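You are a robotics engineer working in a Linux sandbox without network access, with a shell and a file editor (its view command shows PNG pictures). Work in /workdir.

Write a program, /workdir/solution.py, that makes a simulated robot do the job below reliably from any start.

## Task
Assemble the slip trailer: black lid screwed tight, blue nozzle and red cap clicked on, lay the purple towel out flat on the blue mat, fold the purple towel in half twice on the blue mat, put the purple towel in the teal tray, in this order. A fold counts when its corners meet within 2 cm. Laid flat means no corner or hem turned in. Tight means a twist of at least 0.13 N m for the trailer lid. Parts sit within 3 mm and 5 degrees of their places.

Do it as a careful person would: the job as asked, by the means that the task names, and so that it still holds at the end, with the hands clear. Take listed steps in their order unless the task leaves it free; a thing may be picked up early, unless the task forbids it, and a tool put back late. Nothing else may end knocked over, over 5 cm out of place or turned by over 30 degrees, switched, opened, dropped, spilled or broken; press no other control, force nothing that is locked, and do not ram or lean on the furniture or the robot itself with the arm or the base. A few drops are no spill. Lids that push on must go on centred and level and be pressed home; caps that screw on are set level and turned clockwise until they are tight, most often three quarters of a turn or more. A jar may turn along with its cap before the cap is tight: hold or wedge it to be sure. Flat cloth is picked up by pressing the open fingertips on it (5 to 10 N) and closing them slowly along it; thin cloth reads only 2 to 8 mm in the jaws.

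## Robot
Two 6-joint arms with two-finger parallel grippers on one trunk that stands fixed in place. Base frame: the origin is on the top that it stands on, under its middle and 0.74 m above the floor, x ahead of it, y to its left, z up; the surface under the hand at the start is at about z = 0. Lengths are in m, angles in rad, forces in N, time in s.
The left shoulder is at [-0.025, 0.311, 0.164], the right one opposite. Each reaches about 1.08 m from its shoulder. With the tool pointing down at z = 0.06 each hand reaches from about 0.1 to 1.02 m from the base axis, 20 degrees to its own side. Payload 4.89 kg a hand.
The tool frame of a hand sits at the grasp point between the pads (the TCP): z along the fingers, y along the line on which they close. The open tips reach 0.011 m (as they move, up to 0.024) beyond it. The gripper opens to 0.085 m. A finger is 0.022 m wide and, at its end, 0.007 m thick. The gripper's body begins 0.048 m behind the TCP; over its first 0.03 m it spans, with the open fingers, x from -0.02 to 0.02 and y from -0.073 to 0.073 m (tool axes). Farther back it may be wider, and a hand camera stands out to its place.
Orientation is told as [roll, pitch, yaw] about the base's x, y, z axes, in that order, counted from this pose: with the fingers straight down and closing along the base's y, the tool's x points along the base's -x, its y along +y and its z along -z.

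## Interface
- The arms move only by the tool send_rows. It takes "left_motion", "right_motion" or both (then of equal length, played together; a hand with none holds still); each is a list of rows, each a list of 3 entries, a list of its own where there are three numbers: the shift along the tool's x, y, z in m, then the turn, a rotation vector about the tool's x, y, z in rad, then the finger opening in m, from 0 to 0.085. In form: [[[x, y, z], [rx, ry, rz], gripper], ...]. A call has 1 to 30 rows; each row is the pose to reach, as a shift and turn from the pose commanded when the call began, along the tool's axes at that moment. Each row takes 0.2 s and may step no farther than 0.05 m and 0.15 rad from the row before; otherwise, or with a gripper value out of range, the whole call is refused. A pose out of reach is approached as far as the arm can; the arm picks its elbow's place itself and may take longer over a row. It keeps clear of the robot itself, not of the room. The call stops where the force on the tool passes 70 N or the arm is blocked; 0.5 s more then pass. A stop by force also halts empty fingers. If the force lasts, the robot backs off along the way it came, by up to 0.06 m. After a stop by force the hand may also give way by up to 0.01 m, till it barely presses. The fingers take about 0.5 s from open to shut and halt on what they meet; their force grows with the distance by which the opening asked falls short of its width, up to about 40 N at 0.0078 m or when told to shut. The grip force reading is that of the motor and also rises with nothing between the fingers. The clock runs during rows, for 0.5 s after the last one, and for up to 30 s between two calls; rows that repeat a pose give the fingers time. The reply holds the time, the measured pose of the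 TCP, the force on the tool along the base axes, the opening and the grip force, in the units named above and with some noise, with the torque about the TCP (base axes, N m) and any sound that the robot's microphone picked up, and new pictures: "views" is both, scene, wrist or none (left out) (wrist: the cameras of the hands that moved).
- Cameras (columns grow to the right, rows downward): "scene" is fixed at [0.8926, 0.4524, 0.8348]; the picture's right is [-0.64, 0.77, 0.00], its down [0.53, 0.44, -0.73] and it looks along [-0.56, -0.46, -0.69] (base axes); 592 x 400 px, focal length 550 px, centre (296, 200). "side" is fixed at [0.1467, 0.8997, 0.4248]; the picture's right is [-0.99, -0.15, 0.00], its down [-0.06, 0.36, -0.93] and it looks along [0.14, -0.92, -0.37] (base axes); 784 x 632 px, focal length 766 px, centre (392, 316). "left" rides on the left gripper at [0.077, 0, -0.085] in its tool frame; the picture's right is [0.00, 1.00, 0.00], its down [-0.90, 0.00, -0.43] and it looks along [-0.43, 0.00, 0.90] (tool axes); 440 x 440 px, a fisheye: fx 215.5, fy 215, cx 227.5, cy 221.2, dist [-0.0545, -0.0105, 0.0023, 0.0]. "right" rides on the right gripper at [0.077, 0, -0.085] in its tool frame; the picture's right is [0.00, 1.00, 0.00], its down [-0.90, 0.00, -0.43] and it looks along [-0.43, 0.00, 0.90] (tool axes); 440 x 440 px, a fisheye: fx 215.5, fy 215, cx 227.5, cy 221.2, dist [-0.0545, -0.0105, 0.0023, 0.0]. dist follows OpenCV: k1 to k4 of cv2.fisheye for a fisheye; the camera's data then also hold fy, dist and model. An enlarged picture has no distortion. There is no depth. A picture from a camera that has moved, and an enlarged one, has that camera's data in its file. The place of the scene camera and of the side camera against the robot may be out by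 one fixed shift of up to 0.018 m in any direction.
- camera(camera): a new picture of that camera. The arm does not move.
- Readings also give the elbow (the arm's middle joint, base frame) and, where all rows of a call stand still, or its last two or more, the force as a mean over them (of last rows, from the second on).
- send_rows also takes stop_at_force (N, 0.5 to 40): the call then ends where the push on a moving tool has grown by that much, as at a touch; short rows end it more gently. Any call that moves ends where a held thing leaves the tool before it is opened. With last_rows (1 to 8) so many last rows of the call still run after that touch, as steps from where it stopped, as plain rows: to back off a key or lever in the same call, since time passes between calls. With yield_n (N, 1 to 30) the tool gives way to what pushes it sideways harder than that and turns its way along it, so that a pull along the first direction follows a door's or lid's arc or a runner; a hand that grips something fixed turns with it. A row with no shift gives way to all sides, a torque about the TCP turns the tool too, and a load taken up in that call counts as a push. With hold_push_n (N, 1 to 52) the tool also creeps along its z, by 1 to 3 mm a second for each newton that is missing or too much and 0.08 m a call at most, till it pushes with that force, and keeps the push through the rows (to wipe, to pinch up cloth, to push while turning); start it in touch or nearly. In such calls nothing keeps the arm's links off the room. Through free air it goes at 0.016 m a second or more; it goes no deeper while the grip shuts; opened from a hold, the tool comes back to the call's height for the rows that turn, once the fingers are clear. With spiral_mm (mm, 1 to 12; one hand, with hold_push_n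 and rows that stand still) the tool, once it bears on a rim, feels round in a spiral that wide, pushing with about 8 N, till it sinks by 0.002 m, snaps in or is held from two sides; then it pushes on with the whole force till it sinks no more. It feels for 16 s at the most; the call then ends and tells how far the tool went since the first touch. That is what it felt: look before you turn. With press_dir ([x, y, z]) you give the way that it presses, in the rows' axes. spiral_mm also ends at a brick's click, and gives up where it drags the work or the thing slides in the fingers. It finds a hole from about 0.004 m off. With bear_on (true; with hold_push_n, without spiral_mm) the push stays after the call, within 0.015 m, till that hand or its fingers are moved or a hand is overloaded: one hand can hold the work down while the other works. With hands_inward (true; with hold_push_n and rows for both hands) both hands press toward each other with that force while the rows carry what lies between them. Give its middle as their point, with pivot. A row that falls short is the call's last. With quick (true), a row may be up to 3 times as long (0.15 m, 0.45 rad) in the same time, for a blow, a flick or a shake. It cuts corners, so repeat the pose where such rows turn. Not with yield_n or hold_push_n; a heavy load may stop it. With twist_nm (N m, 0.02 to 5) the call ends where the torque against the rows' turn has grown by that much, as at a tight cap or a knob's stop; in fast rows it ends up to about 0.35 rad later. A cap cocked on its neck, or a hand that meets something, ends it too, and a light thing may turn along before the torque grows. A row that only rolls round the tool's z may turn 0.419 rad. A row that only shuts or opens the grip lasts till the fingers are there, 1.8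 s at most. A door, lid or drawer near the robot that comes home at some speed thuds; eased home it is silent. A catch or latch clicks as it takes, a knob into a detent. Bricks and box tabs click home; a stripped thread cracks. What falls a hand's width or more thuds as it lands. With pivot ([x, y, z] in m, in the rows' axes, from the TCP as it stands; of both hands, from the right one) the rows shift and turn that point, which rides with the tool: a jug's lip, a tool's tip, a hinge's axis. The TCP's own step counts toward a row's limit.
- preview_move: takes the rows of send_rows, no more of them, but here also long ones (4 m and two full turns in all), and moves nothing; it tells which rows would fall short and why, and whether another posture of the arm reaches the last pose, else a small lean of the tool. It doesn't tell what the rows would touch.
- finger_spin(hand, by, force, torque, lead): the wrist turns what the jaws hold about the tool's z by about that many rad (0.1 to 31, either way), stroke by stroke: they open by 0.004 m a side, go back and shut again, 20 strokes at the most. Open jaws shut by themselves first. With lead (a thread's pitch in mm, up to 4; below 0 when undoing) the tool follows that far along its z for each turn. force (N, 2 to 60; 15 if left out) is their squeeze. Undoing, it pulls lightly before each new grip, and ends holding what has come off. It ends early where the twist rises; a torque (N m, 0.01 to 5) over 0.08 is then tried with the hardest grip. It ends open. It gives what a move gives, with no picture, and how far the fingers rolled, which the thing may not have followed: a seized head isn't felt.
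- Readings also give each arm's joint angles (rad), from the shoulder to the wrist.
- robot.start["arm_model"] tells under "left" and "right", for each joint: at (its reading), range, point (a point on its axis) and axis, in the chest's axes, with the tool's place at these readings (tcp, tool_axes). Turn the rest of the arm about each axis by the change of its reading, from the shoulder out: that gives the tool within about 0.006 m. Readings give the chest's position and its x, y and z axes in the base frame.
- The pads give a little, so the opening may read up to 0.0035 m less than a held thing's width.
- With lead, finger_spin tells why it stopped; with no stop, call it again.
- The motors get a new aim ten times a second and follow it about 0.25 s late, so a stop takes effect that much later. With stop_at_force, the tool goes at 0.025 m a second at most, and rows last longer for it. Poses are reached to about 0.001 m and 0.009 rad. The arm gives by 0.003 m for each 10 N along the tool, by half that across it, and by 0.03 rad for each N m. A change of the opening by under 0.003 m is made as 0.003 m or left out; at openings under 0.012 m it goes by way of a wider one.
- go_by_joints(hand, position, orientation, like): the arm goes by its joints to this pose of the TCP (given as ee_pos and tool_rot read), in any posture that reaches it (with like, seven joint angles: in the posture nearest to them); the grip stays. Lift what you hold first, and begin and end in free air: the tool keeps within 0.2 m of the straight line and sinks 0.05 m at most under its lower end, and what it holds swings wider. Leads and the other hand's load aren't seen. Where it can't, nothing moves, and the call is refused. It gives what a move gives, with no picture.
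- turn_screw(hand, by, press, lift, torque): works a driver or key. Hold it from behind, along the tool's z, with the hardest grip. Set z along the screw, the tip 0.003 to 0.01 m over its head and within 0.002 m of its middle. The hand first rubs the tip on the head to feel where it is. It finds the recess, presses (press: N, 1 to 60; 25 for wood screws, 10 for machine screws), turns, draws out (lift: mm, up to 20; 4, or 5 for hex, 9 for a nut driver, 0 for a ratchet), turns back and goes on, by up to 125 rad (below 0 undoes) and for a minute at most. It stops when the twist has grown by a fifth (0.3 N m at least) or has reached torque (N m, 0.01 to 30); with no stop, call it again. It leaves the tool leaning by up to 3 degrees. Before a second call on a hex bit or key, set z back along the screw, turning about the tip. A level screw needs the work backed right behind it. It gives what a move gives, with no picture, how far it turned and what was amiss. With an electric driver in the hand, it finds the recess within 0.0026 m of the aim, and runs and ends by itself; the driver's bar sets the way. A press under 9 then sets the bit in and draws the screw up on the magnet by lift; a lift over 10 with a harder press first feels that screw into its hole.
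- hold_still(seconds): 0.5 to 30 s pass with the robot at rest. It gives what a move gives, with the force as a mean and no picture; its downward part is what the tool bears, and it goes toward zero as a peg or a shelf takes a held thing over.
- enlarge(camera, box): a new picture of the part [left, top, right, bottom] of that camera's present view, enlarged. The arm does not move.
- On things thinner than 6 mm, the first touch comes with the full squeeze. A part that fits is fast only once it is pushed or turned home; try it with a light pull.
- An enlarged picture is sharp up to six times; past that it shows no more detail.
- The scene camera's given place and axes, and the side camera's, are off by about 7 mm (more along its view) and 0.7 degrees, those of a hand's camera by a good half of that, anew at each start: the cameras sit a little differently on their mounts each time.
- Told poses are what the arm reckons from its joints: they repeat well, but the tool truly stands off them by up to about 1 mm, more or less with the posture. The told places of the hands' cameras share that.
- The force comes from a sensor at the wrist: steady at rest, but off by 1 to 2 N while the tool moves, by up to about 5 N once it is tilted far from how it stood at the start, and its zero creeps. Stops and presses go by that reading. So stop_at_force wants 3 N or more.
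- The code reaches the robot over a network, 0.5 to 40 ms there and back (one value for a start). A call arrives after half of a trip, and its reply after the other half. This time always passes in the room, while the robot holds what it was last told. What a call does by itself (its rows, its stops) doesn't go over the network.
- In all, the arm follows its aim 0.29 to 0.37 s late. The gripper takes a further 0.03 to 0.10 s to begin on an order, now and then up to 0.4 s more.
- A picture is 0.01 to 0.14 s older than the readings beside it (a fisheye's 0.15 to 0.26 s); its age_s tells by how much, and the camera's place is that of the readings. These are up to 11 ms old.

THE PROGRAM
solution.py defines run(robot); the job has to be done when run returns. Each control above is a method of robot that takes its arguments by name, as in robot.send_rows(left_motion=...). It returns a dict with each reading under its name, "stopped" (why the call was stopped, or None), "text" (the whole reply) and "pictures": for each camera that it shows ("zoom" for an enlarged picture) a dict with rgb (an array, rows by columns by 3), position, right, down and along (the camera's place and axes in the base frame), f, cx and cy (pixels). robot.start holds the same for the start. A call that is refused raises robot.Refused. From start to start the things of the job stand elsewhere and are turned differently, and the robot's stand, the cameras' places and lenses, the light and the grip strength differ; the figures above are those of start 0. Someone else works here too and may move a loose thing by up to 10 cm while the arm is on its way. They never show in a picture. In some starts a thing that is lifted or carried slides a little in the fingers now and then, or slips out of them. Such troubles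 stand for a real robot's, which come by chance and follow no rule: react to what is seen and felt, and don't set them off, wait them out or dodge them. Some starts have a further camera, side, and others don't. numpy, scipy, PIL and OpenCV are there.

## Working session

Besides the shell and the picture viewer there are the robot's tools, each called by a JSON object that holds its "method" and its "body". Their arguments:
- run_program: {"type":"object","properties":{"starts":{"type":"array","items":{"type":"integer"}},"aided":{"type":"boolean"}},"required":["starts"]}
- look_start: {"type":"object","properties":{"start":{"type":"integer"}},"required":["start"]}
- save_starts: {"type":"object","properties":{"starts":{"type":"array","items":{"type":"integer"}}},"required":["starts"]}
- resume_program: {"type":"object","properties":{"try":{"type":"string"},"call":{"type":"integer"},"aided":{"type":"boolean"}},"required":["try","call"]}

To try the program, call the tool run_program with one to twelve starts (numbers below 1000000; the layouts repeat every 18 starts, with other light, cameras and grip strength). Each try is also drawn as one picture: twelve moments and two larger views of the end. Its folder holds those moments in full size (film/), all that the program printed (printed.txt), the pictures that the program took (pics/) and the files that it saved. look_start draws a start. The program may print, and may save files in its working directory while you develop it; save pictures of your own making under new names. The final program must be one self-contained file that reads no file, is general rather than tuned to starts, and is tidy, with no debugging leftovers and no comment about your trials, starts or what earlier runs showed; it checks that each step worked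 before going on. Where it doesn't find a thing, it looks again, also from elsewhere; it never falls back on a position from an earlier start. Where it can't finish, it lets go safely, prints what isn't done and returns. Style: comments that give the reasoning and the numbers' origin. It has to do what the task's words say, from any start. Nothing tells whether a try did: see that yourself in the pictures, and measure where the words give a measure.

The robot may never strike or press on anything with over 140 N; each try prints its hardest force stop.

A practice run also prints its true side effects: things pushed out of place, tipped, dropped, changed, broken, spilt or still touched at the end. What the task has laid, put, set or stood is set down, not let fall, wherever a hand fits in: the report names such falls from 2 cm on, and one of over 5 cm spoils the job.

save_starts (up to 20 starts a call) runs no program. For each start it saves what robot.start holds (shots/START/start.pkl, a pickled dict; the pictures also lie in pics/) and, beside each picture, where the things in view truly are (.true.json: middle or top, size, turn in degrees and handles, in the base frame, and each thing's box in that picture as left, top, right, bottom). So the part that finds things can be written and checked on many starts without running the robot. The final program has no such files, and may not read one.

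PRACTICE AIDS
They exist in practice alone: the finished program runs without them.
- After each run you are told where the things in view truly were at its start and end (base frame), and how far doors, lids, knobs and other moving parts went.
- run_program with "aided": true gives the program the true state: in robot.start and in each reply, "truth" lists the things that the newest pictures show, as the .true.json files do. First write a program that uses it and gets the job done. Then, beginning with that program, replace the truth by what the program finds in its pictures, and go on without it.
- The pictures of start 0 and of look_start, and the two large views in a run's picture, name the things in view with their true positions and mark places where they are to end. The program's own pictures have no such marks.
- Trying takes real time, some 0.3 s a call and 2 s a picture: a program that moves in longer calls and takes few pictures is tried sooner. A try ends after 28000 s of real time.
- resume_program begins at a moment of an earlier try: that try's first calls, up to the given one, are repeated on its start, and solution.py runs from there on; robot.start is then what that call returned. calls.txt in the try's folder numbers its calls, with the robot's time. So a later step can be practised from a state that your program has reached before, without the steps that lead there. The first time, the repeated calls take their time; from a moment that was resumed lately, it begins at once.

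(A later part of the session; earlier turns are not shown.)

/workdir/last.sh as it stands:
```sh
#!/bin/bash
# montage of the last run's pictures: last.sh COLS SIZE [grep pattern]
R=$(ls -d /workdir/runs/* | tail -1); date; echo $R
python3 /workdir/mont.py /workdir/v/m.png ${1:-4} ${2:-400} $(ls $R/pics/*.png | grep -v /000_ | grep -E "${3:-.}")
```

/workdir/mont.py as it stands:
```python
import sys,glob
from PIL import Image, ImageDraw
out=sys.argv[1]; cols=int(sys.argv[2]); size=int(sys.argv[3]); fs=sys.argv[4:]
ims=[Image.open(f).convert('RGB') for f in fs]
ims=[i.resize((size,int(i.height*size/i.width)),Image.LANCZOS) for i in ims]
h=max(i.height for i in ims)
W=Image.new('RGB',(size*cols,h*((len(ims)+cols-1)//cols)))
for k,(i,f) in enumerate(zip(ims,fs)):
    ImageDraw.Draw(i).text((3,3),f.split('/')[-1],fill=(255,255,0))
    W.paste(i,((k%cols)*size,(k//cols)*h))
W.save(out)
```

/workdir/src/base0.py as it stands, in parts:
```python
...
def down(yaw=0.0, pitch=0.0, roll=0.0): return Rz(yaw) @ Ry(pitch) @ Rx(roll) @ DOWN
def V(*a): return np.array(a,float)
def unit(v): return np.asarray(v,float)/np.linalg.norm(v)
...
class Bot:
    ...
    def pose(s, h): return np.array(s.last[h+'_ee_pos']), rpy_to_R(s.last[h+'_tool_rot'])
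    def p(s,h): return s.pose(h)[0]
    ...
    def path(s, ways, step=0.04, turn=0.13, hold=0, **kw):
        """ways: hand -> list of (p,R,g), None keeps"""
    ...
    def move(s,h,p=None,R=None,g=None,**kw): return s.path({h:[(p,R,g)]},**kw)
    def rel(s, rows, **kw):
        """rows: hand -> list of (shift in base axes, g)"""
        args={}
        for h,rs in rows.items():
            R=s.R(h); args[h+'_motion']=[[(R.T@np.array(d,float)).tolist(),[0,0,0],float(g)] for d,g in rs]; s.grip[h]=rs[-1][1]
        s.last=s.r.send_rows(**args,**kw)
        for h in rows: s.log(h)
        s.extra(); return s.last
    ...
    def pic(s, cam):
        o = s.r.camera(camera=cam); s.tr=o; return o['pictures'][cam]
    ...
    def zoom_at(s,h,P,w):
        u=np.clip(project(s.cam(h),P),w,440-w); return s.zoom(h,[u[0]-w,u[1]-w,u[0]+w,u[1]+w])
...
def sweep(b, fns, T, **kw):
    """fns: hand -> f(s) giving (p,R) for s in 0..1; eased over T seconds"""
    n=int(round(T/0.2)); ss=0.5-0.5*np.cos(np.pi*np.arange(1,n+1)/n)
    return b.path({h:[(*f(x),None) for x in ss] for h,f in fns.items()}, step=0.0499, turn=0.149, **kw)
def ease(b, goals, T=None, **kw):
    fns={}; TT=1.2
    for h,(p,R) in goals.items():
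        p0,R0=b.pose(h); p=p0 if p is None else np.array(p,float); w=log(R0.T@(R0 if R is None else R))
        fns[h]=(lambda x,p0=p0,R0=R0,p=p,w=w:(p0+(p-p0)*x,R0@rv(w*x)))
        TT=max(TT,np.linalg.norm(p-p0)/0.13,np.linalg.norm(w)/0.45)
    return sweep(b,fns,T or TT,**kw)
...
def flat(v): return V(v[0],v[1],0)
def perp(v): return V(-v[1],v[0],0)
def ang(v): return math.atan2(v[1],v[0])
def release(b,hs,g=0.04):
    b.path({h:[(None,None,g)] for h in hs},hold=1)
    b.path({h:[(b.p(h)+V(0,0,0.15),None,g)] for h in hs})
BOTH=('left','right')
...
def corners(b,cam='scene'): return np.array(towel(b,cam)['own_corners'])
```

{"method": "resume_program", "body": {"try": "012_start0", "call": 19, "aided": true}}

```text
start 0: the program ran to its end; ended at 105 s after 54 calls; force stops 0; side effects: club towel is still touched; picture: runs/013_start0/film.png
truly, at the start (base frame, m): slip trailer bottle middle [0.543, -0.162, 0.042], turned 14.0 degrees; trailer lid middle [0.409, -0.198, 0.013], turned -108.0 degrees; trailer nozzle middle [0.233, -0.135, 0.007], turned -75.0 degrees; nozzle cap middle [0.278, -0.233, 0.008], turned 59.0 degrees; purple towel middle [0.3, 0.172, 0.021], its own corners [[0.219, 0.154, 0.003], [0.323, 0.248, 0.004], [0.432, 0.155, 0.003], [0.239, 0.075, 0.003]], 29% lying open; blue mat top [0.42, 0.125, 0.0], turned -90.0 degrees; teal tray top [0.489, -0.382, 0.004], turned -85.0 degrees; teal tray middle [0.489, -0.382, 0.02], turned 5.0 degrees
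truly, at the end (base frame, m): slip trailer bottle middle [0.543, -0.162, 0.042], turned 14.0 degrees; trailer lid middle [0.409, -0.198, 0.013], turned -108.0 degrees; trailer nozzle middle [0.233, -0.135, 0.007], turned -75.0 degrees; nozzle cap middle [0.278, -0.233, 0.008], turned 59.0 degrees; purple towel middle [0.425, 0.128, 0.006], its own corners [[0.382, -0.117, 0.009], [0.549, 0.213, 0.003], [0.351, 0.363, 0.021], [0.579, 0.059, 0.013]], 59% lying open; blue mat top [0.42, 0.125, 0.0], turned -90.0 degrees; teal tray top [0.489, -0.382, 0.004], turned -85.0 degrees; folded orange t-shirt middle [0.35, 0.542, 0.01], turned -91.0 degrees; folded orange t-shirt middle [0.351, 0.55, 0.031], turned -89.0 degrees; shirt basket middle [0.65, 0.57, 0.03], turned -90.0 degrees; orange t-shirt middle [0.655, 0.575, 0.036], its own corners (two of the hem, then the upper outer ends) [[0.585, 0.573, 0.006], [0.646, 0.574, 0.006], [0.685, 0.479, 0.005], [0.598, 0.656, 0.009]], the middle of its top edge [0.74, 0.577, 0.007], 19% lying open; clay pat middle [0.86, -0.2, 0.134], turned -79.0 degrees
TOWEL [[[0.337, -0.109, 0.015], [0.552, 0.217, 0.003], [0.351, 0.364, 0.02], [0.563, 0.041, 0.016]], 0.58, 0.022]
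0.022 0.04 gap 0.0 0.0 0.7 64.0
TOWEL [[[0.362, -0.117, 0.014], [0.549, 0.213, 0.003], [0.351, 0.364, 0.02], [0.568, 0.052, 0.016]], 0.58, 0.022]
0.032 0.04 gap 0.0016 0.0 32.0 79.4
TOWEL [[[0.371, -0.118, 0.012], [0.549, 0.213, 0.003], [0.351, 0.363, 0.021], [0.572, 0.058, 0.016]], 0.59, 0.023]
0.024 0.028 gap 0.0 0.0 32.8 90.2
TOWEL [[[0.377, -0.118, 0.011], [0.549, 0.213, 0.003], [0.351, 0.363, 0.021], [0.575, 0.058, 0.015]], 0.59, 0.023]
0.03 0.032 gap 0.0032 0.0027 31.2 101.1
TOWEL [[[0.382, -0.117, 0.009], [0.549, 0.213, 0.003], [0.351, 0.363, 0.021], [0.579, 0.059, 0.013]], 0.59, 0.024]
```

```bash
cd /workdir && ./last.sh 6 280 zoom
```

```text
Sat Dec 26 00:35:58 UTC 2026
/workdir/runs/013_start0
```

View /workdir/v/m.png

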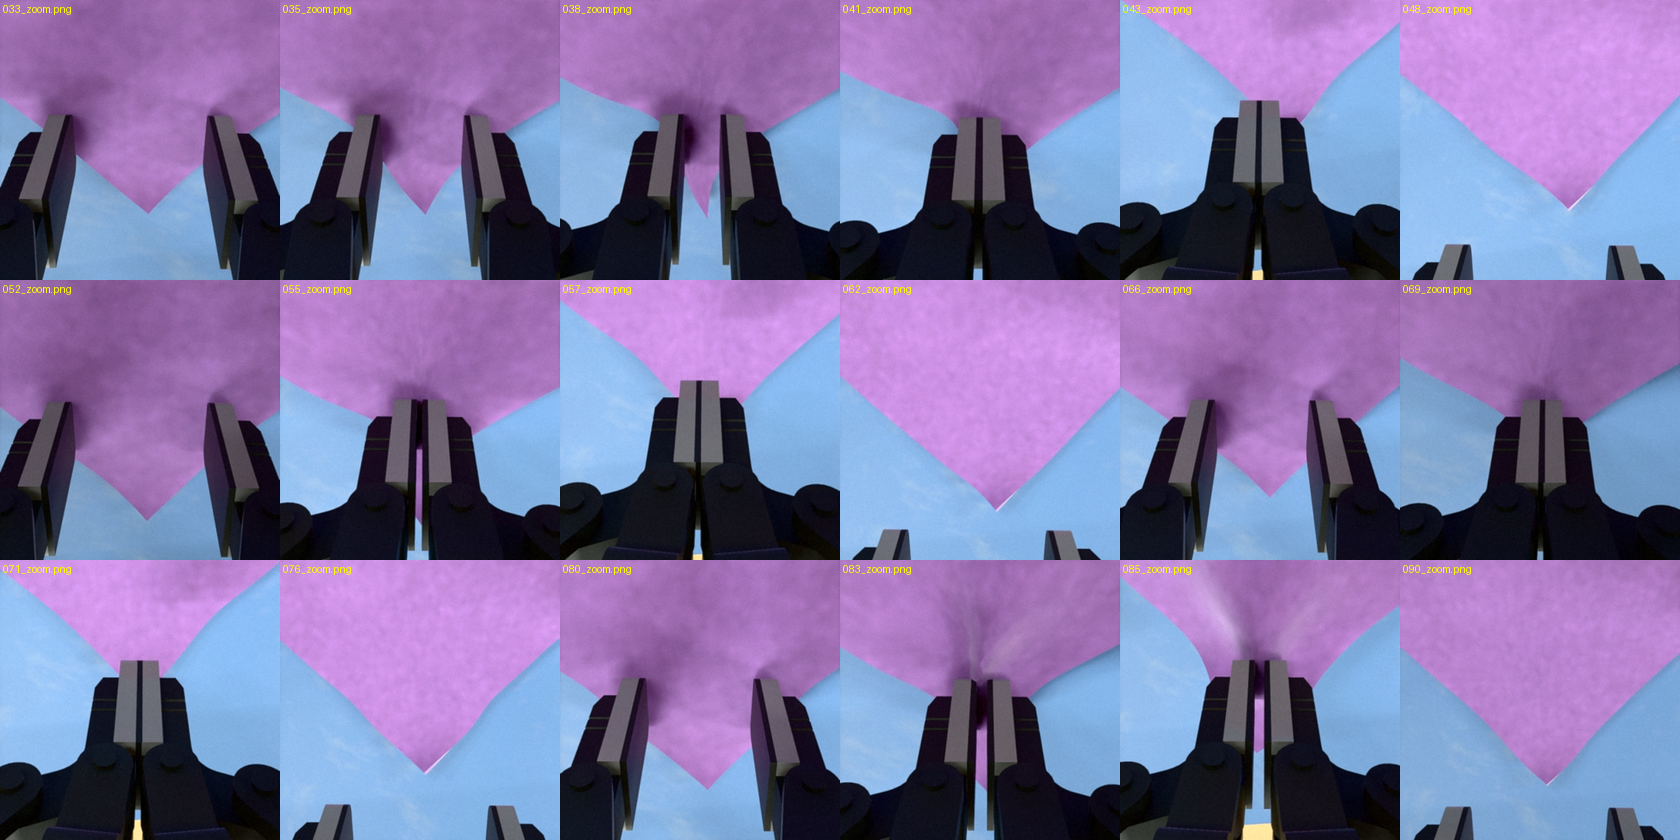

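```bash
cd /workdir && cat > exp/e13.py <<'E'
def run(robot):
    b=Bot(robot); h='right'; M=V(0.42,0.125,0)
    # (mode, inset a, inset b, opening, push)
    for mode,ia,ib,g,push in (('bis',0.024,0,0.04,10),('long',0.014,0.006,0.04,6),('long',0.014,0.006,0.04,10),('short',0.014,0.006,0.04,10),('cross',0.016,0,0.04,10),('bis',0.036,0,0.052,10),('long',0.02,0.006,0.052,10),('bis',0.03,0,0.036,10)):
        C=corners(b,'right'); k=3
        e1,e2=unit(flat(C[k]-C[2])),unit(flat(C[k]-C[0])); d=unit(e1+e2)
        e1=unit(d+perp(d)*np.sign(perp(d)@e1)); e2=2**0.5*d-e1
        if mode=='bis': c=C[k]-ia*d; y=ang(d); n=d*0
        if mode=='long': c=C[k]-ia*e1-(ib+g/2)*e2; y=ang(e1); n=e2
        if mode=='short': c=C[k]-ia*e2-(ib+g/2)*e1; y=ang(e2); n=e1
        if mode=='cross': c=C[k]-(ia+g/2)*d; y=ang(d)+np.pi/2; n=d
        b.path({h:[(V(c[0],c[1],0.08),down(y),g),(V(c[0],c[1],0.036),None,None)]})
        b.move(h,V(c[0],c[1],0.01),down(y),stop_at_force=3,step=0.01)
        b.rel({h:[(-n*(g-max(x,0.006))/2,x) for x in (g,g,*np.arange(g-0.007,0.0119,-0.007),0,0)]},hold_push_n=push); b.zoom_at(h,flat(c),60)
        g0=b.last['right_finger_gap']; p=b.p(h); F=b.last['right_contact_force']
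        b.move(h,p+V(0,0,0.04),hold=2,views='wrist'); b.zoom_at(h,b.p(h)-V(0,0,0.02),60)
        print(mode,ia,ib,g,push,'gap',g0,b.last['right_finger_gap'],b.last['right_finger_force'],p[2],F,b.last['time'])
        b.move(h,V(p[0],p[1],0.03),views='wrist'); b.move(h,g=0.04,hold=1); b.move(h,V(c[0],c[1],0.1),hold=2); b.zoom_at(h,flat(c),60)
    corners(b,'right')
E
cat src/base0.py src/kin0.py exp/e13.py > solution.py
```

```text
(no output)
```

{"method": "resume_program", "body": {"try": "012_start0", "call": 19, "aided": true}}

```text
start 0: the program ran to its end; ended at 157 s after 89 calls; force stops 0; side effects: club towel is still touched; picture: runs/014_start0/film.png
truly, at the start (base frame, m): slip trailer bottle middle [0.543, -0.162, 0.042], turned 14.0 degrees; trailer lid middle [0.409, -0.198, 0.013], turned -108.0 degrees; trailer nozzle middle [0.233, -0.135, 0.007], turned -75.0 degrees; nozzle cap middle [0.278, -0.233, 0.008], turned 59.0 degrees; purple towel middle [0.3, 0.172, 0.021], its own corners [[0.219, 0.154, 0.003], [0.323, 0.248, 0.004], [0.432, 0.155, 0.003], [0.239, 0.075, 0.003]], 29% lying open; blue mat top [0.42, 0.125, 0.0], turned -90.0 degrees; teal tray top [0.489, -0.382, 0.004], turned -85.0 degrees; teal tray middle [0.489, -0.382, 0.02], turned 5.0 degrees
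truly, at the end (base frame, m): slip trailer bottle middle [0.543, -0.162, 0.042], turned 14.0 degrees; trailer lid middle [0.409, -0.198, 0.013], turned -108.0 degrees; trailer nozzle middle [0.233, -0.135, 0.007], turned -75.0 degrees; purple towel middle [0.426, 0.128, 0.006], its own corners [[0.388, -0.117, 0.01], [0.547, 0.214, 0.003], [0.352, 0.363, 0.022], [0.583, 0.063, 0.008]], 60% lying open; blue mat top [0.42, 0.125, 0.0], turned -90.0 degrees; teal tray top [0.489, -0.382, 0.004], turned -85.0 degrees; folded orange t-shirt middle [0.35, 0.542, 0.01], turned -91.0 degrees; folded orange t-shirt middle [0.351, 0.55, 0.031], turned -89.0 degrees; shirt basket middle [0.65, 0.57, 0.03], turned -90.0 degrees; orange t-shirt middle [0.655, 0.575, 0.036], its own corners (two of the hem, then the upper outer ends) [[0.585, 0.573, 0.006], [0.646, 0.574, 0.006], [0.685, 0.479, 0.005], [0.598, 0.656, 0.009]], the middle of its top edge [0.74, 0.577, 0.007], 19% lying open; clay pat middle [0.86, -0.2, 0.134], turned -79.0 degrees
TOWEL [[[0.337, -0.109, 0.015], [0.552, 0.217, 0.003], [0.351, 0.364, 0.02], [0.563, 0.041, 0.016]], 0.58, 0.022]
bis 0.024 0 0.04 10 gap 0.0043 0.0041 10.5 0.0277 [-1.2, 2.8, 9.7] 61.1
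TOWEL [[[0.361, -0.118, 0.015], [0.548, 0.211, 0.003], [0.351, 0.364, 0.02], [0.57, 0.047, 0.015]], 0.58, 0.022]
long 0.014 0.006 0.04 6 gap 0.0041 0.0041 40.1 0.0283 [1.4, 1.8, 4.6] 73.2
TOWEL [[[0.364, -0.118, 0.013], [0.548, 0.211, 0.003], [0.351, 0.364, 0.021], [0.571, 0.046, 0.009]], 0.59, 0.023]
long 0.014 0.006 0.04 10 gap 0.0041 0.0041 39.9 0.0276 [2.8, 2.7, 9.9] 83.5
TOWEL [[[0.366, -0.118, 0.012], [0.548, 0.212, 0.003], [0.351, 0.363, 0.021], [0.57, 0.047, 0.008]], 0.59, 0.023]
short 0.014 0.006 0.04 10 gap 0.0032 0.0032 39.9 0.0278 [2.0, -2.6, 10.9] 96.1
TOWEL [[[0.378, -0.118, 0.01], [0.548, 0.213, 0.003], [0.351, 0.363, 0.021], [0.573, 0.057, 0.011]], 0.59, 0.023]
cross 0.016 0 0.04 10 gap 0.0043 0.0043 39.7 0.0274 [2.4, 0.0, 8.4] 108.3
TOWEL [[[0.377, -0.118, 0.011], [0.548, 0.213, 0.003], [0.351, 0.363, 0.021], [0.573, 0.059, 0.009]], 0.59, 0.024]
bis 0.036 0 0.052 10 gap 0.0035 0.0032 36.3 0.0277 [0.3, 2.8, 9.0] 124.5
TOWEL [[[0.387, -0.117, 0.01], [0.547, 0.214, 0.003], [0.351, 0.363, 0.022], [0.581, 0.063, 0.014]], 0.59, 0.024]
long 0.02 0.006 0.052 10 gap 0.0081 0.0043 39.7 0.0276 [2.8, 2.5, 11.6] 136.7
TOWEL [[[0.383, -0.117, 0.01], [0.547, 0.214, 0.003], [0.352, 0.363, 0.022], [0.577, 0.058, 0.007]], 0.59, 0.024]
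bis 0.03 0 0.036 10 gap 0.0051 0.0027 39.4 0.0276 [-0.8, 0.5, 9.4] 153.1
TOWEL [[[0.388, -0.117, 0.01], [0.547, 0.214, 0.003], [0.352, 0.363, 0.022], [0.583, 0.063, 0.008]], 0.6, 0.025]
```

```bash
cd /workdir && ./last.sh 6 260 zoom
```

```text
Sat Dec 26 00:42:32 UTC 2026
/workdir/runs/014_start0
```

View /workdir/v/m.png

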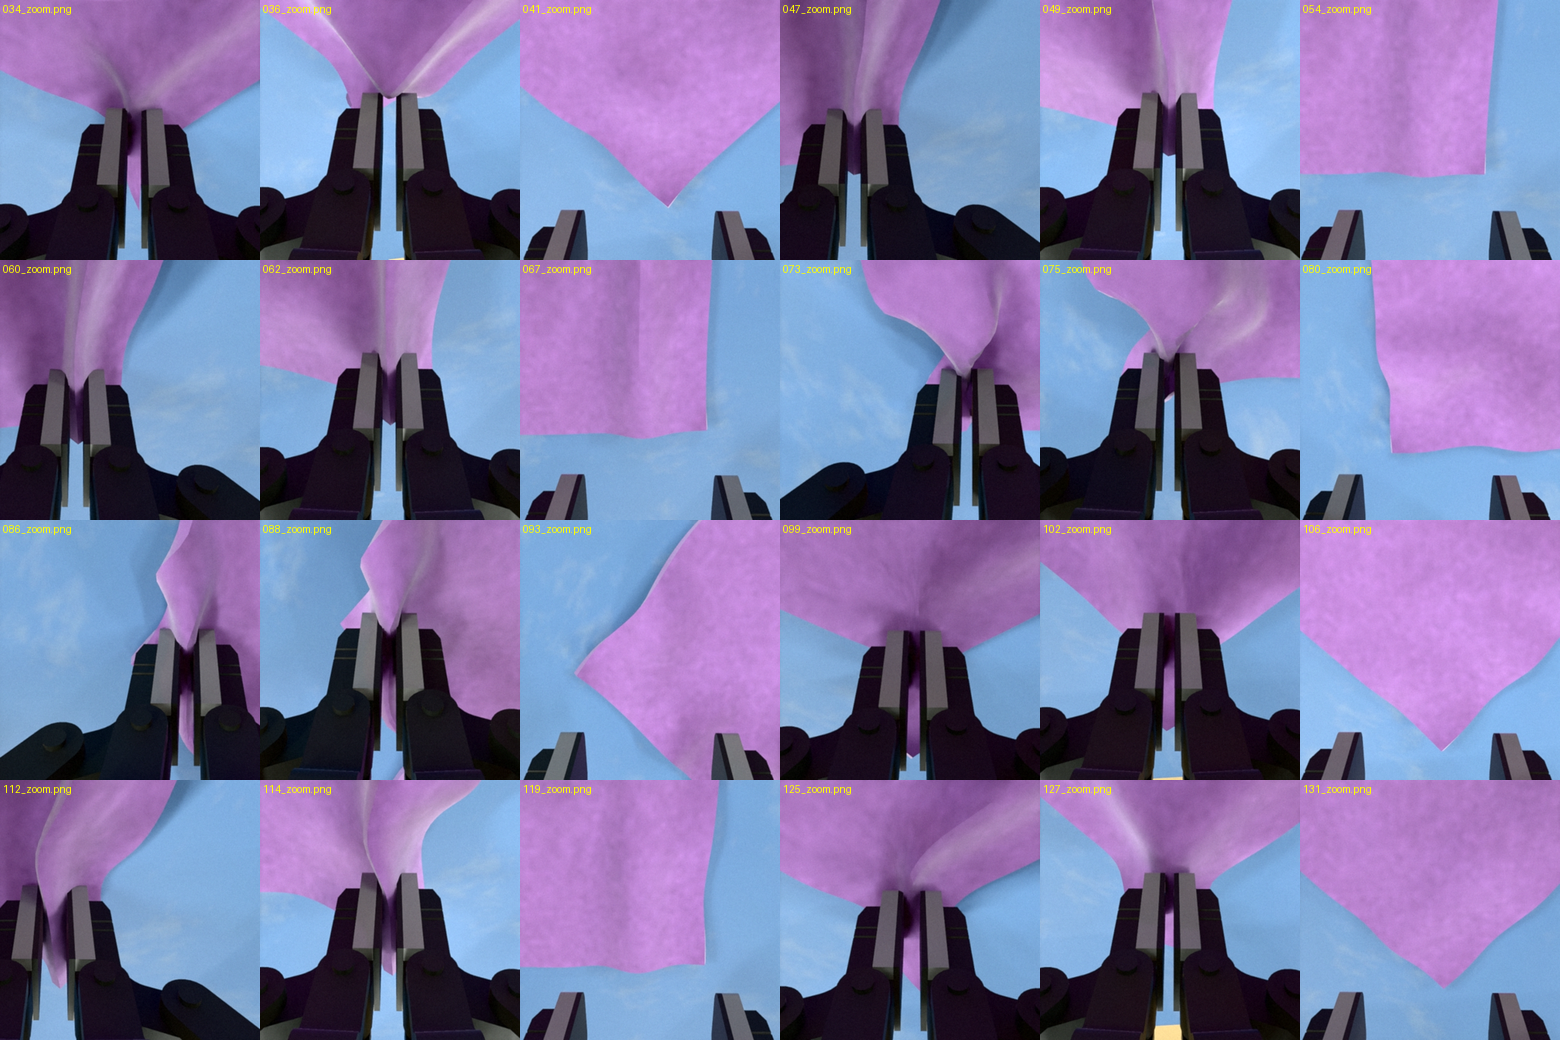

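```bash
cd /workdir
cat >> src/base0.py <<'E'
def hem(b, spots, g=0.04, push=10, inset=0.006, ztouch=0.036, zup=0.12):
    """spots: hand -> (point on hem, outward unit vector, yaw)"""
    cs={h:(c-n*(inset+g/2),y) for h,(c,n,y) in spots.items()}
    b.path({h:[(V(*b.p(h)[:2],max(zup,b.p(h)[2])),None,g),(V(c[0],c[1],zup),down(y),g),(V(c[0],c[1],ztouch),None,None)] for h,(c,y) in cs.items()})
    for h,(c,y) in cs.items():
        n=spots[h][1]
        b.move(h,V(c[0],c[1],0.01),down(y),stop_at_force=3,step=0.01)
        b.rel({h:[(-n*(g-max(x,0.006))/2,x) for x in (g,g,*np.arange(g-0.007,0.0119,-0.007),0,0)]},hold_push_n=push)
        print('pinch',h,b.last[h+'_finger_gap'],b.p(h))
E
cat > exp/e14.py <<'E'
def look(b,M):
    b.path({'right':[(V(0.45,-0.3,0.3),down(),None)],'left':[(M+V(0.08,0,0.36),down(),0.085)]})
    C=corners(b,'left'); b.pic('side'); return C
def run(robot):
    b=Bot(robot); h='right'; M=V(0.42,0.125,0)
    C=corners(b,'right'); k=3
    e1=unit(flat(C[k]-C[2])); e2=perp(e1)*np.sign(perp(e1)@(C[k]-C[0]))
    hem(b,{h:(C[k]-0.014*e1,e2,ang(e1))})
    ease(b,{'left':(M+V(-0.06,0.178,0.34),down(np.pi/4)),'right':(M+V(-0.06,-0.178,0.34),down(-np.pi/2))})
    corners(b); 
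    ease(b,{h:(flat(b.p(h))+V(0,0,0.27),None) for h in BOTH})
    ease(b,{h:(flat(b.p(h))+V(0.25,0,0.03),None) for h in BOTH},T=3.6)
    corners(b)
    release(b,BOTH)
    C=look(b,M)
    # fold 1: 2,3 -> 1,0
    e=unit(flat(C[2]-C[3])); n=-perp(e)
    hem(b,{'left':(C[2]-0.014*e,n,ang(e)),'right':(C[3]+0.014*e,n,ang(-e))})
    goal={'left':flat(C[1]-0.014*e+0.012*n),'right':flat(C[0]+0.014*e+0.012*n)}
    def arc(h):
        p0,R0=b.pose(h); p0=flat(p0); L=np.linalg.norm(goal[h]-p0)
        return lambda s:(p0+(goal[h]-p0)*(1-math.cos(np.pi*s))/2+V(0,0,0.028+0.01*s+0.36*L*math.sin(np.pi*s)),R0)
    sweep(b,{h:arc(h) for h in BOTH},5)
    corners(b,'side'); b.pic('left')
    release(b,BOTH)
    C=look(b,M)
E
cat src/base0.py src/kin0.py exp/e14.py > solution.py
```

```text
(no output)
```

{"method": "resume_program", "body": {"try": "012_start0", "call": 19, "aided": true}}

```text
start 0: the program ran to its end; ended at 96 s after 27 calls; force stops 0; side effects: none; picture: runs/015_start0/film.png
truly, at the start (base frame, m): slip trailer bottle middle [0.543, -0.162, 0.042], turned 14.0 degrees; trailer lid middle [0.409, -0.198, 0.013], turned -108.0 degrees; trailer nozzle middle [0.233, -0.135, 0.007], turned -75.0 degrees; nozzle cap middle [0.278, -0.233, 0.008], turned 59.0 degrees; purple towel middle [0.3, 0.172, 0.021], its own corners [[0.219, 0.154, 0.003], [0.323, 0.248, 0.004], [0.432, 0.155, 0.003], [0.239, 0.075, 0.003]], 29% lying open; blue mat top [0.42, 0.125, 0.0], turned -90.0 degrees; teal tray top [0.489, -0.382, 0.004], turned -85.0 degrees; teal tray middle [0.489, -0.382, 0.02], turned 5.0 degrees
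truly, at the end (base frame, m): slip trailer bottle middle [0.543, -0.162, 0.042], turned 14.0 degrees; trailer lid middle [0.409, -0.198, 0.013], turned -108.0 degrees; trailer nozzle middle [0.233, -0.135, 0.007], turned -75.0 degrees; nozzle cap middle [0.278, -0.233, 0.008], turned 59.0 degrees; purple towel middle [0.423, 0.107, 0.008], its own corners [[0.407, -0.088, 0.003], [0.363, 0.3, 0.003], [0.399, 0.299, 0.018], [0.417, -0.084, 0.033]], 44% lying open; blue mat top [0.42, 0.125, 0.0], turned -90.0 degrees; teal tray top [0.489, -0.382, 0.004], turned -85.0 degrees; teal tray middle [0.489, -0.382, 0.02], turned 5.0 degrees; clay pat middle [0.86, -0.275, 0.134], turned -79.0 degrees; clay pat middle [0.86, -0.35, 0.134], turned -81.0 degrees
TOWEL [[[0.337, -0.109, 0.015], [0.552, 0.217, 0.003], [0.351, 0.364, 0.02], [0.563, 0.041, 0.016]], 0.58, 0.022]
pinch right 0.0041 [0.5208 0.0301 0.0279]
TOWEL [[[0.372, -0.088, 0.088], [0.347, 0.303, 0.087], [0.373, 0.316, 0.324], [0.376, -0.069, 0.302]], 0.18, 0.326]
TOWEL [[[0.388, -0.095, 0.003], [0.36, 0.301, 0.003], [0.624, 0.317, 0.015], [0.629, -0.068, 0.003]], 0.93, 0.02]
TOWEL [[[0.388, -0.095, 0.003], [0.36, 0.301, 0.003], [0.625, 0.319, 0.009], [0.653, -0.064, 0.01]], 0.97, 0.012]
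pinch left 0.0041 [0.5841 0.3022 0.0275]
pinch right 0.0043 [ 0.6105 -0.0529  0.0276]
TOWEL [[[0.389, -0.084, 0.002], [0.359, 0.3, 0.002], [0.381, 0.305, 0.008], [0.414, -0.088, 0.009]], 0.41, 0.027]
TOWEL [[[0.407, -0.088, 0.003], [0.363, 0.3, 0.003], [0.399, 0.299, 0.018], [0.417, -0.084, 0.033]], 0.44, 0.033]
```

```bash
cd /workdir && ./last.sh 3 500
```

```text
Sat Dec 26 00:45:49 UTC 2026
/workdir/runs/015_start0
```

View /workdir/v/m.png

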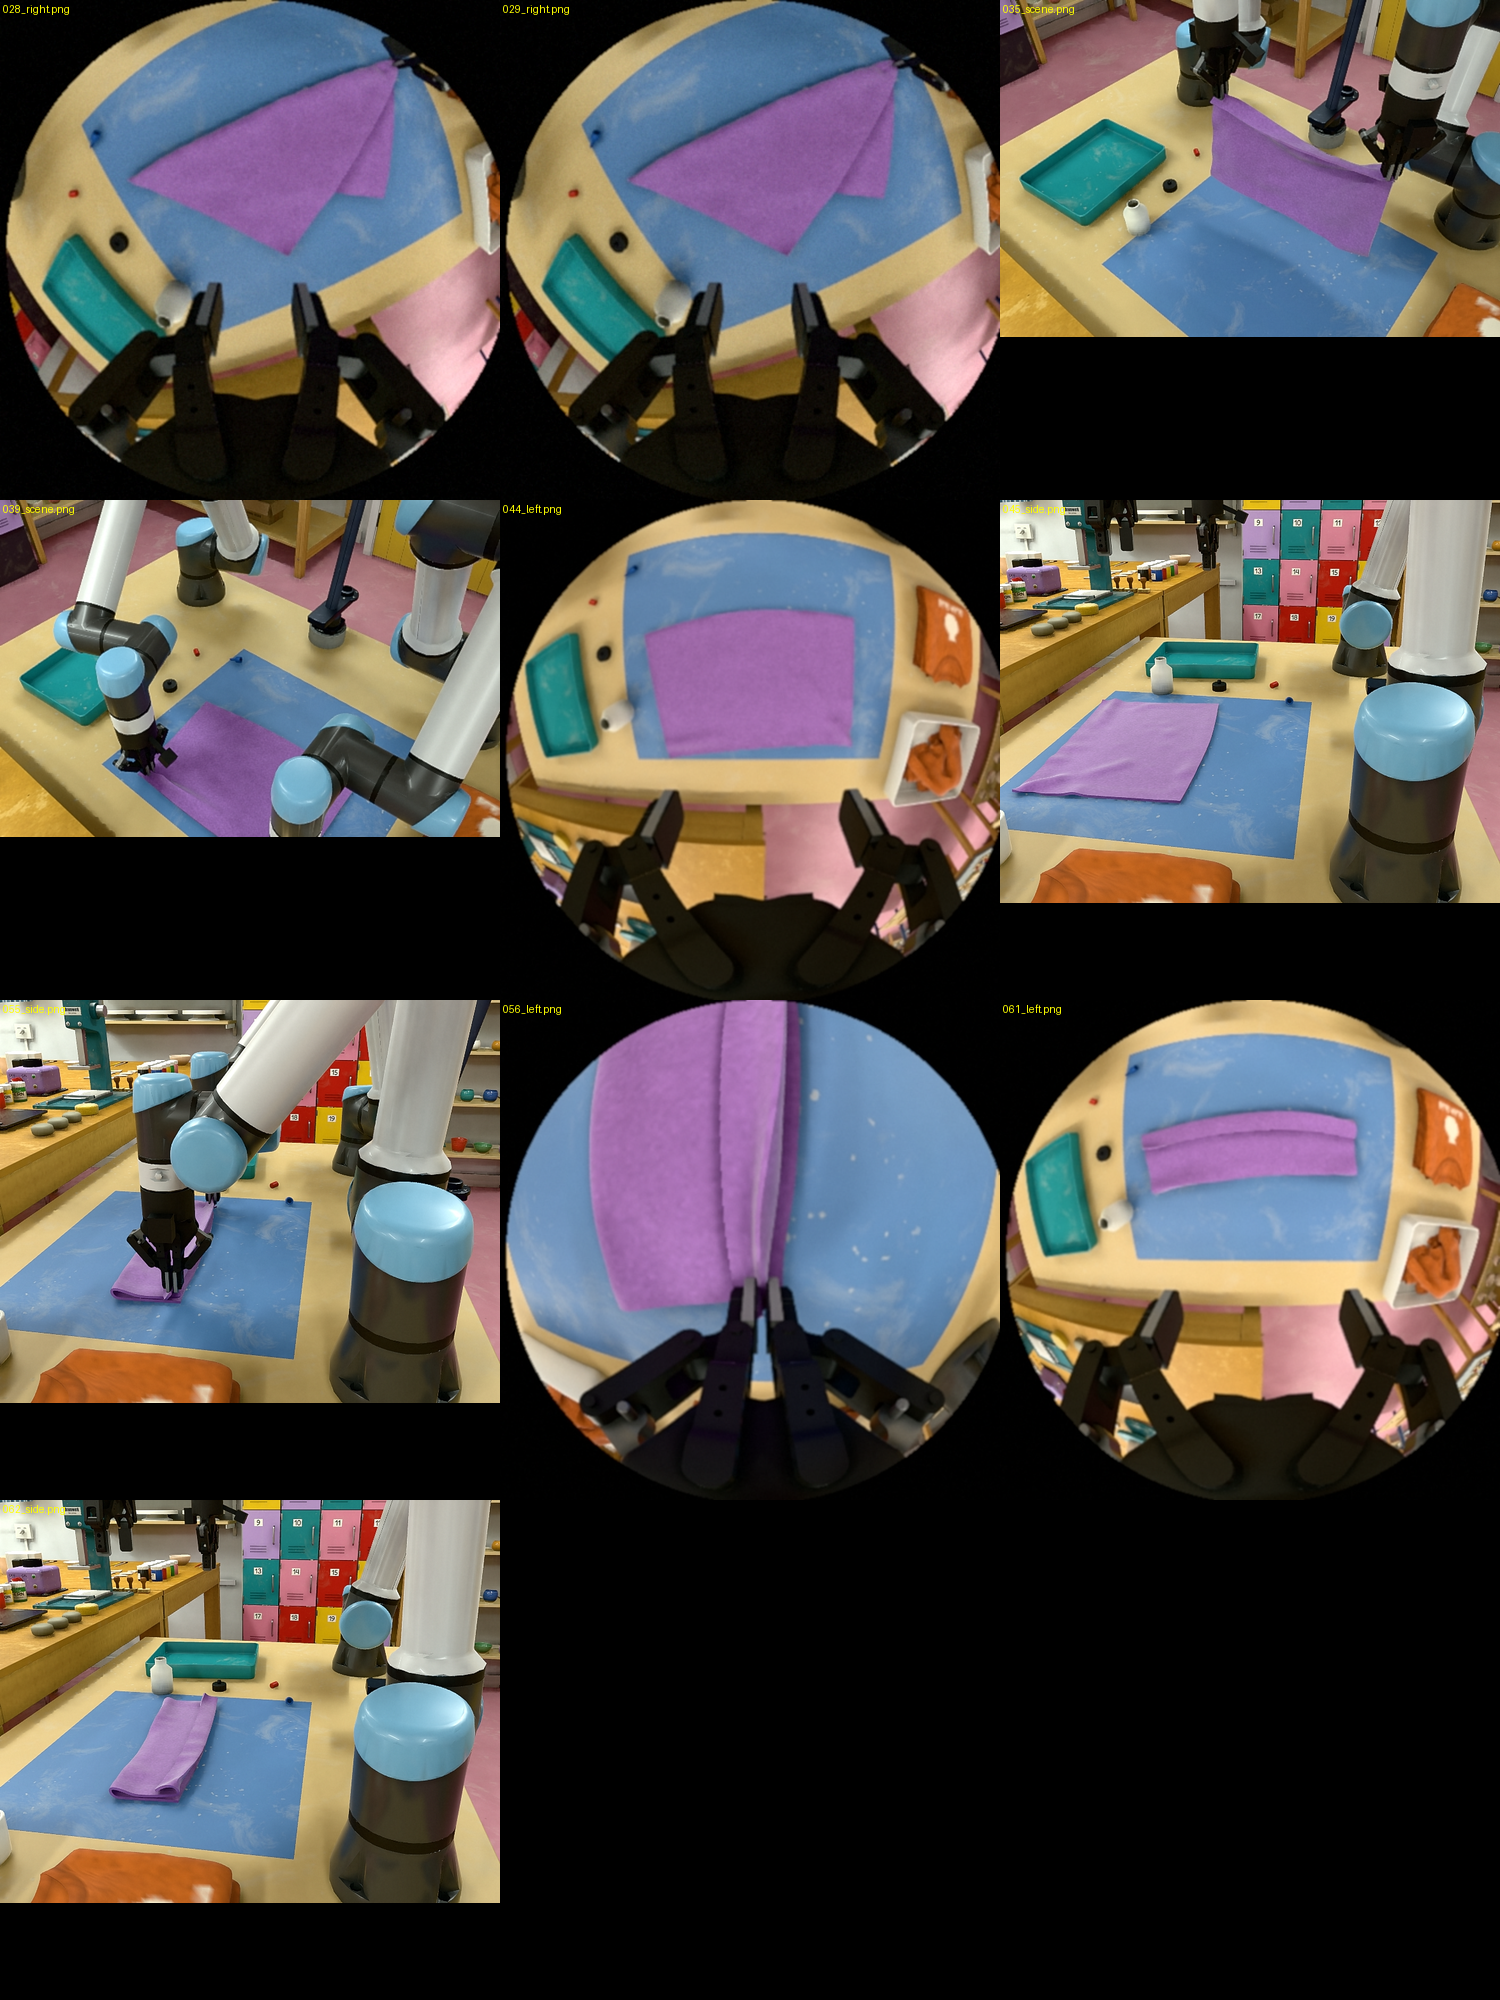

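```bash
cd /workdir && cat runs/015_start0/calls.txt | tr '\n' ';' | cut -c1-1200
cat > exp/e15.py <<'E'
def look(b,M):
    b.path({'right':[(V(0.45,-0.3,0.3),down(),None)],'left':[(M+V(0.08,0,0.33),down(),0.085)]})
    C=corners(b,'left'); b.pic('side'); return C
def mid(b, spots, g=0.04, push=10, ztouch=0.04, zup=0.12):
    b.path({h:[(V(*b.p(h)[:2],max(zup,b.p(h)[2])),None,g),(V(c[0],c[1],zup),down(y),g),(V(c[0],c[1],ztouch),None,None)] for h,(c,y) in spots.items()})
    for h,(c,y) in spots.items():
        b.move(h,V(c[0],c[1],0.01),down(y),stop_at_force=3,step=0.01)
        b.rel({h:[((0,0,0),x) for x in (g,g,*np.arange(g-0.007,0.0119,-0.007),0,0)]},hold_push_n=push)
        print('pinch',h,b.last[h+'_finger_gap'],b.p(h))
def run(robot):
    b=Bot(robot); M=V(0.42,0.125,0)
    C=corners(b,'left')
    a,c=flat(C[1]+C[2])/2,flat(C[0]+C[3])/2; e=unit(a-c); W=np.linalg.norm(a-c)/2-0.014
    mid(b,{'left':(a-0.014*e,ang(e)),'right':(c+0.014*e,ang(-e))})
    ease(b,{'left':(M+V(0.07,W,0.18),down(np.pi/2)),'right':(M+V(0.07,-W,0.18),down(-np.pi/2))})
    ease(b,{h:(b.p(h)+V(-0.09,0,0),None) for h in BOTH})
    corners(b,'side')
    ease(b,{h:(flat(b.p(h))+V(0.17,0,0.034),None) for h in BOTH},T=3.6)
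    corners(b,'side')
    release(b,BOTH)
    C=look(b,M)
    a,c=flat(C[1]+C[2])/2,flat(C[0]+C[3])/2; e=unit(a-c); n=-perp(e)
    h='left'
    mid(b,{h:((a+c)/2+0.062*n,ang(n))},g=0.06,ztouch=0.05)
    b.pic('left')
    ease(b,{h:(b.p(h)+V(0,0,0.22),None)},views='wrist'); corners(b,'side'); b.pic('scene')
    ease(b,{h:(b.p(h)+V(0,0.12,0),None)},views='wrist')
    ease(b,{h:(flat(b.p(h))+V(0,-0.24,0.042),None)},T=4,views='wrist')
    release(b,[h],0.05)
    C=look(b,M)
E
cat src/base0.py src/kin0.py exp/e15.py > solution.py
```

```text
1 3.4 s send_rows;2 4.8 s send_rows;3 8.5 s send_rows;4 13.1 s send_rows;5 17.2 s send_rows;6 19.1 s send_rows;7 23.8 s send_rows;8 27.1 s send_rows;9 27.2 s camera;10 29.5 s send_rows;11 30.9 s send_rows;12 34.6 s send_rows;13 37.9 s send_rows;14 39.8 s send_rows;15 43.6 s send_rows;16 44.9 s send_rows;17 46.4 s send_rows;18 48.9 s send_rows;19 48.9 s camera;20 49.0 s camera;21 51.3 s send_rows;22 52.6 s send_rows;23 55.0 s send_rows;24 58.6 s send_rows;25 58.6 s camera;26 60.5 s send_rows;27 64.8 s send_rows;28 64.9 s camera;29 66.4 s send_rows;30 67.9 s send_rows;31 71.2 s send_rows;32 71.3 s camera;33 71.3 s camera;34 75.6 s send_rows;35 77.0 s send_rows;36 79.3 s send_rows;37 80.7 s send_rows;38 83.7 s send_rows;39 89.4 s send_rows;40 89.5 s camera;41 89.5 s camera;42 91.3 s send_rows;43 92.8 s send_rows;44 96.1 s send_rows;45 96.2 s camera;46 96.2 s camera;
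```

{"method": "resume_program", "body": {"try": "015_start0", "call": 33, "aided": true}}

```text
start 0: the program ran to its end; ended at 128 s after 30 calls; force stops 0; side effects: none; picture: runs/016_start0/film.png
truly, at the start (base frame, m): slip trailer bottle middle [0.543, -0.162, 0.042], turned 14.0 degrees; trailer lid middle [0.409, -0.198, 0.013], turned -108.0 degrees; trailer nozzle middle [0.233, -0.135, 0.007], turned -75.0 degrees; nozzle cap middle [0.278, -0.233, 0.008], turned 59.0 degrees; purple towel middle [0.3, 0.172, 0.021], its own corners [[0.219, 0.154, 0.003], [0.323, 0.248, 0.004], [0.432, 0.155, 0.003], [0.239, 0.075, 0.003]], 29% lying open; blue mat top [0.42, 0.125, 0.0], turned -90.0 degrees; teal tray top [0.489, -0.382, 0.004], turned -85.0 degrees; teal tray middle [0.489, -0.382, 0.02], turned 5.0 degrees
truly, at the end (base frame, m): slip trailer bottle middle [0.543, -0.162, 0.042], turned 14.0 degrees; trailer lid middle [0.409, -0.198, 0.013], turned -108.0 degrees; trailer nozzle middle [0.233, -0.135, 0.007], turned -75.0 degrees; nozzle cap middle [0.278, -0.233, 0.008], turned 59.0 degrees; purple towel middle [0.503, 0.08, 0.014], its own corners [[0.423, 0.142, 0.003], [0.454, 0.182, 0.017], [0.452, 0.19, 0.007], [0.447, 0.176, 0.007]], 26% lying open; blue mat top [0.42, 0.125, 0.0], turned -90.0 degrees; teal tray top [0.489, -0.382, 0.004], turned -85.0 degrees; teal tray middle [0.489, -0.382, 0.02], turned 5.0 degrees; clay pat middle [0.86, -0.275, 0.134], turned -79.0 degrees; clay pat middle [0.86, -0.35, 0.134], turned -81.0 degrees
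TOWEL [[[0.388, -0.095, 0.003], [0.36, 0.301, 0.003], [0.625, 0.319, 0.009], [0.653, -0.064, 0.01]], 0.97, 0.012]
pinch left 0.0041 [0.4944 0.296  0.0267]
pinch right 0.0041 [ 0.5209 -0.0656  0.0275]
TOWEL [[[0.388, -0.073, 0.03], [0.387, 0.32, 0.037], [0.402, 0.326, 0.035], [0.423, -0.064, 0.034]], 0.14, 0.169]
TOWEL [[[0.448, -0.075, 0.008], [0.45, 0.319, 0.01], [0.457, 0.326, 0.003], [0.459, -0.071, 0.003]], 0.5, 0.027]
TOWEL [[[0.438, -0.069, 0.007], [0.441, 0.316, 0.01], [0.448, 0.323, 0.003], [0.449, -0.066, 0.003]], 0.52, 0.033]
pinch left 0.0092 [0.5064 0.1258 0.0296]
TOWEL [[[0.43, 0.086, 0.058], [0.442, 0.153, 0.054], [0.439, 0.146, 0.042], [0.436, 0.129, 0.048]], 0.09, 0.248]
TOWEL [[[0.423, 0.142, 0.003], [0.454, 0.182, 0.017], [0.452, 0.19, 0.007], [0.447, 0.176, 0.007]], 0.26, 0.04]
```

```bash
cd /workdir && ./last.sh 4 400
```

```text
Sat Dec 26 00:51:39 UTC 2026
/workdir/runs/016_start0
```

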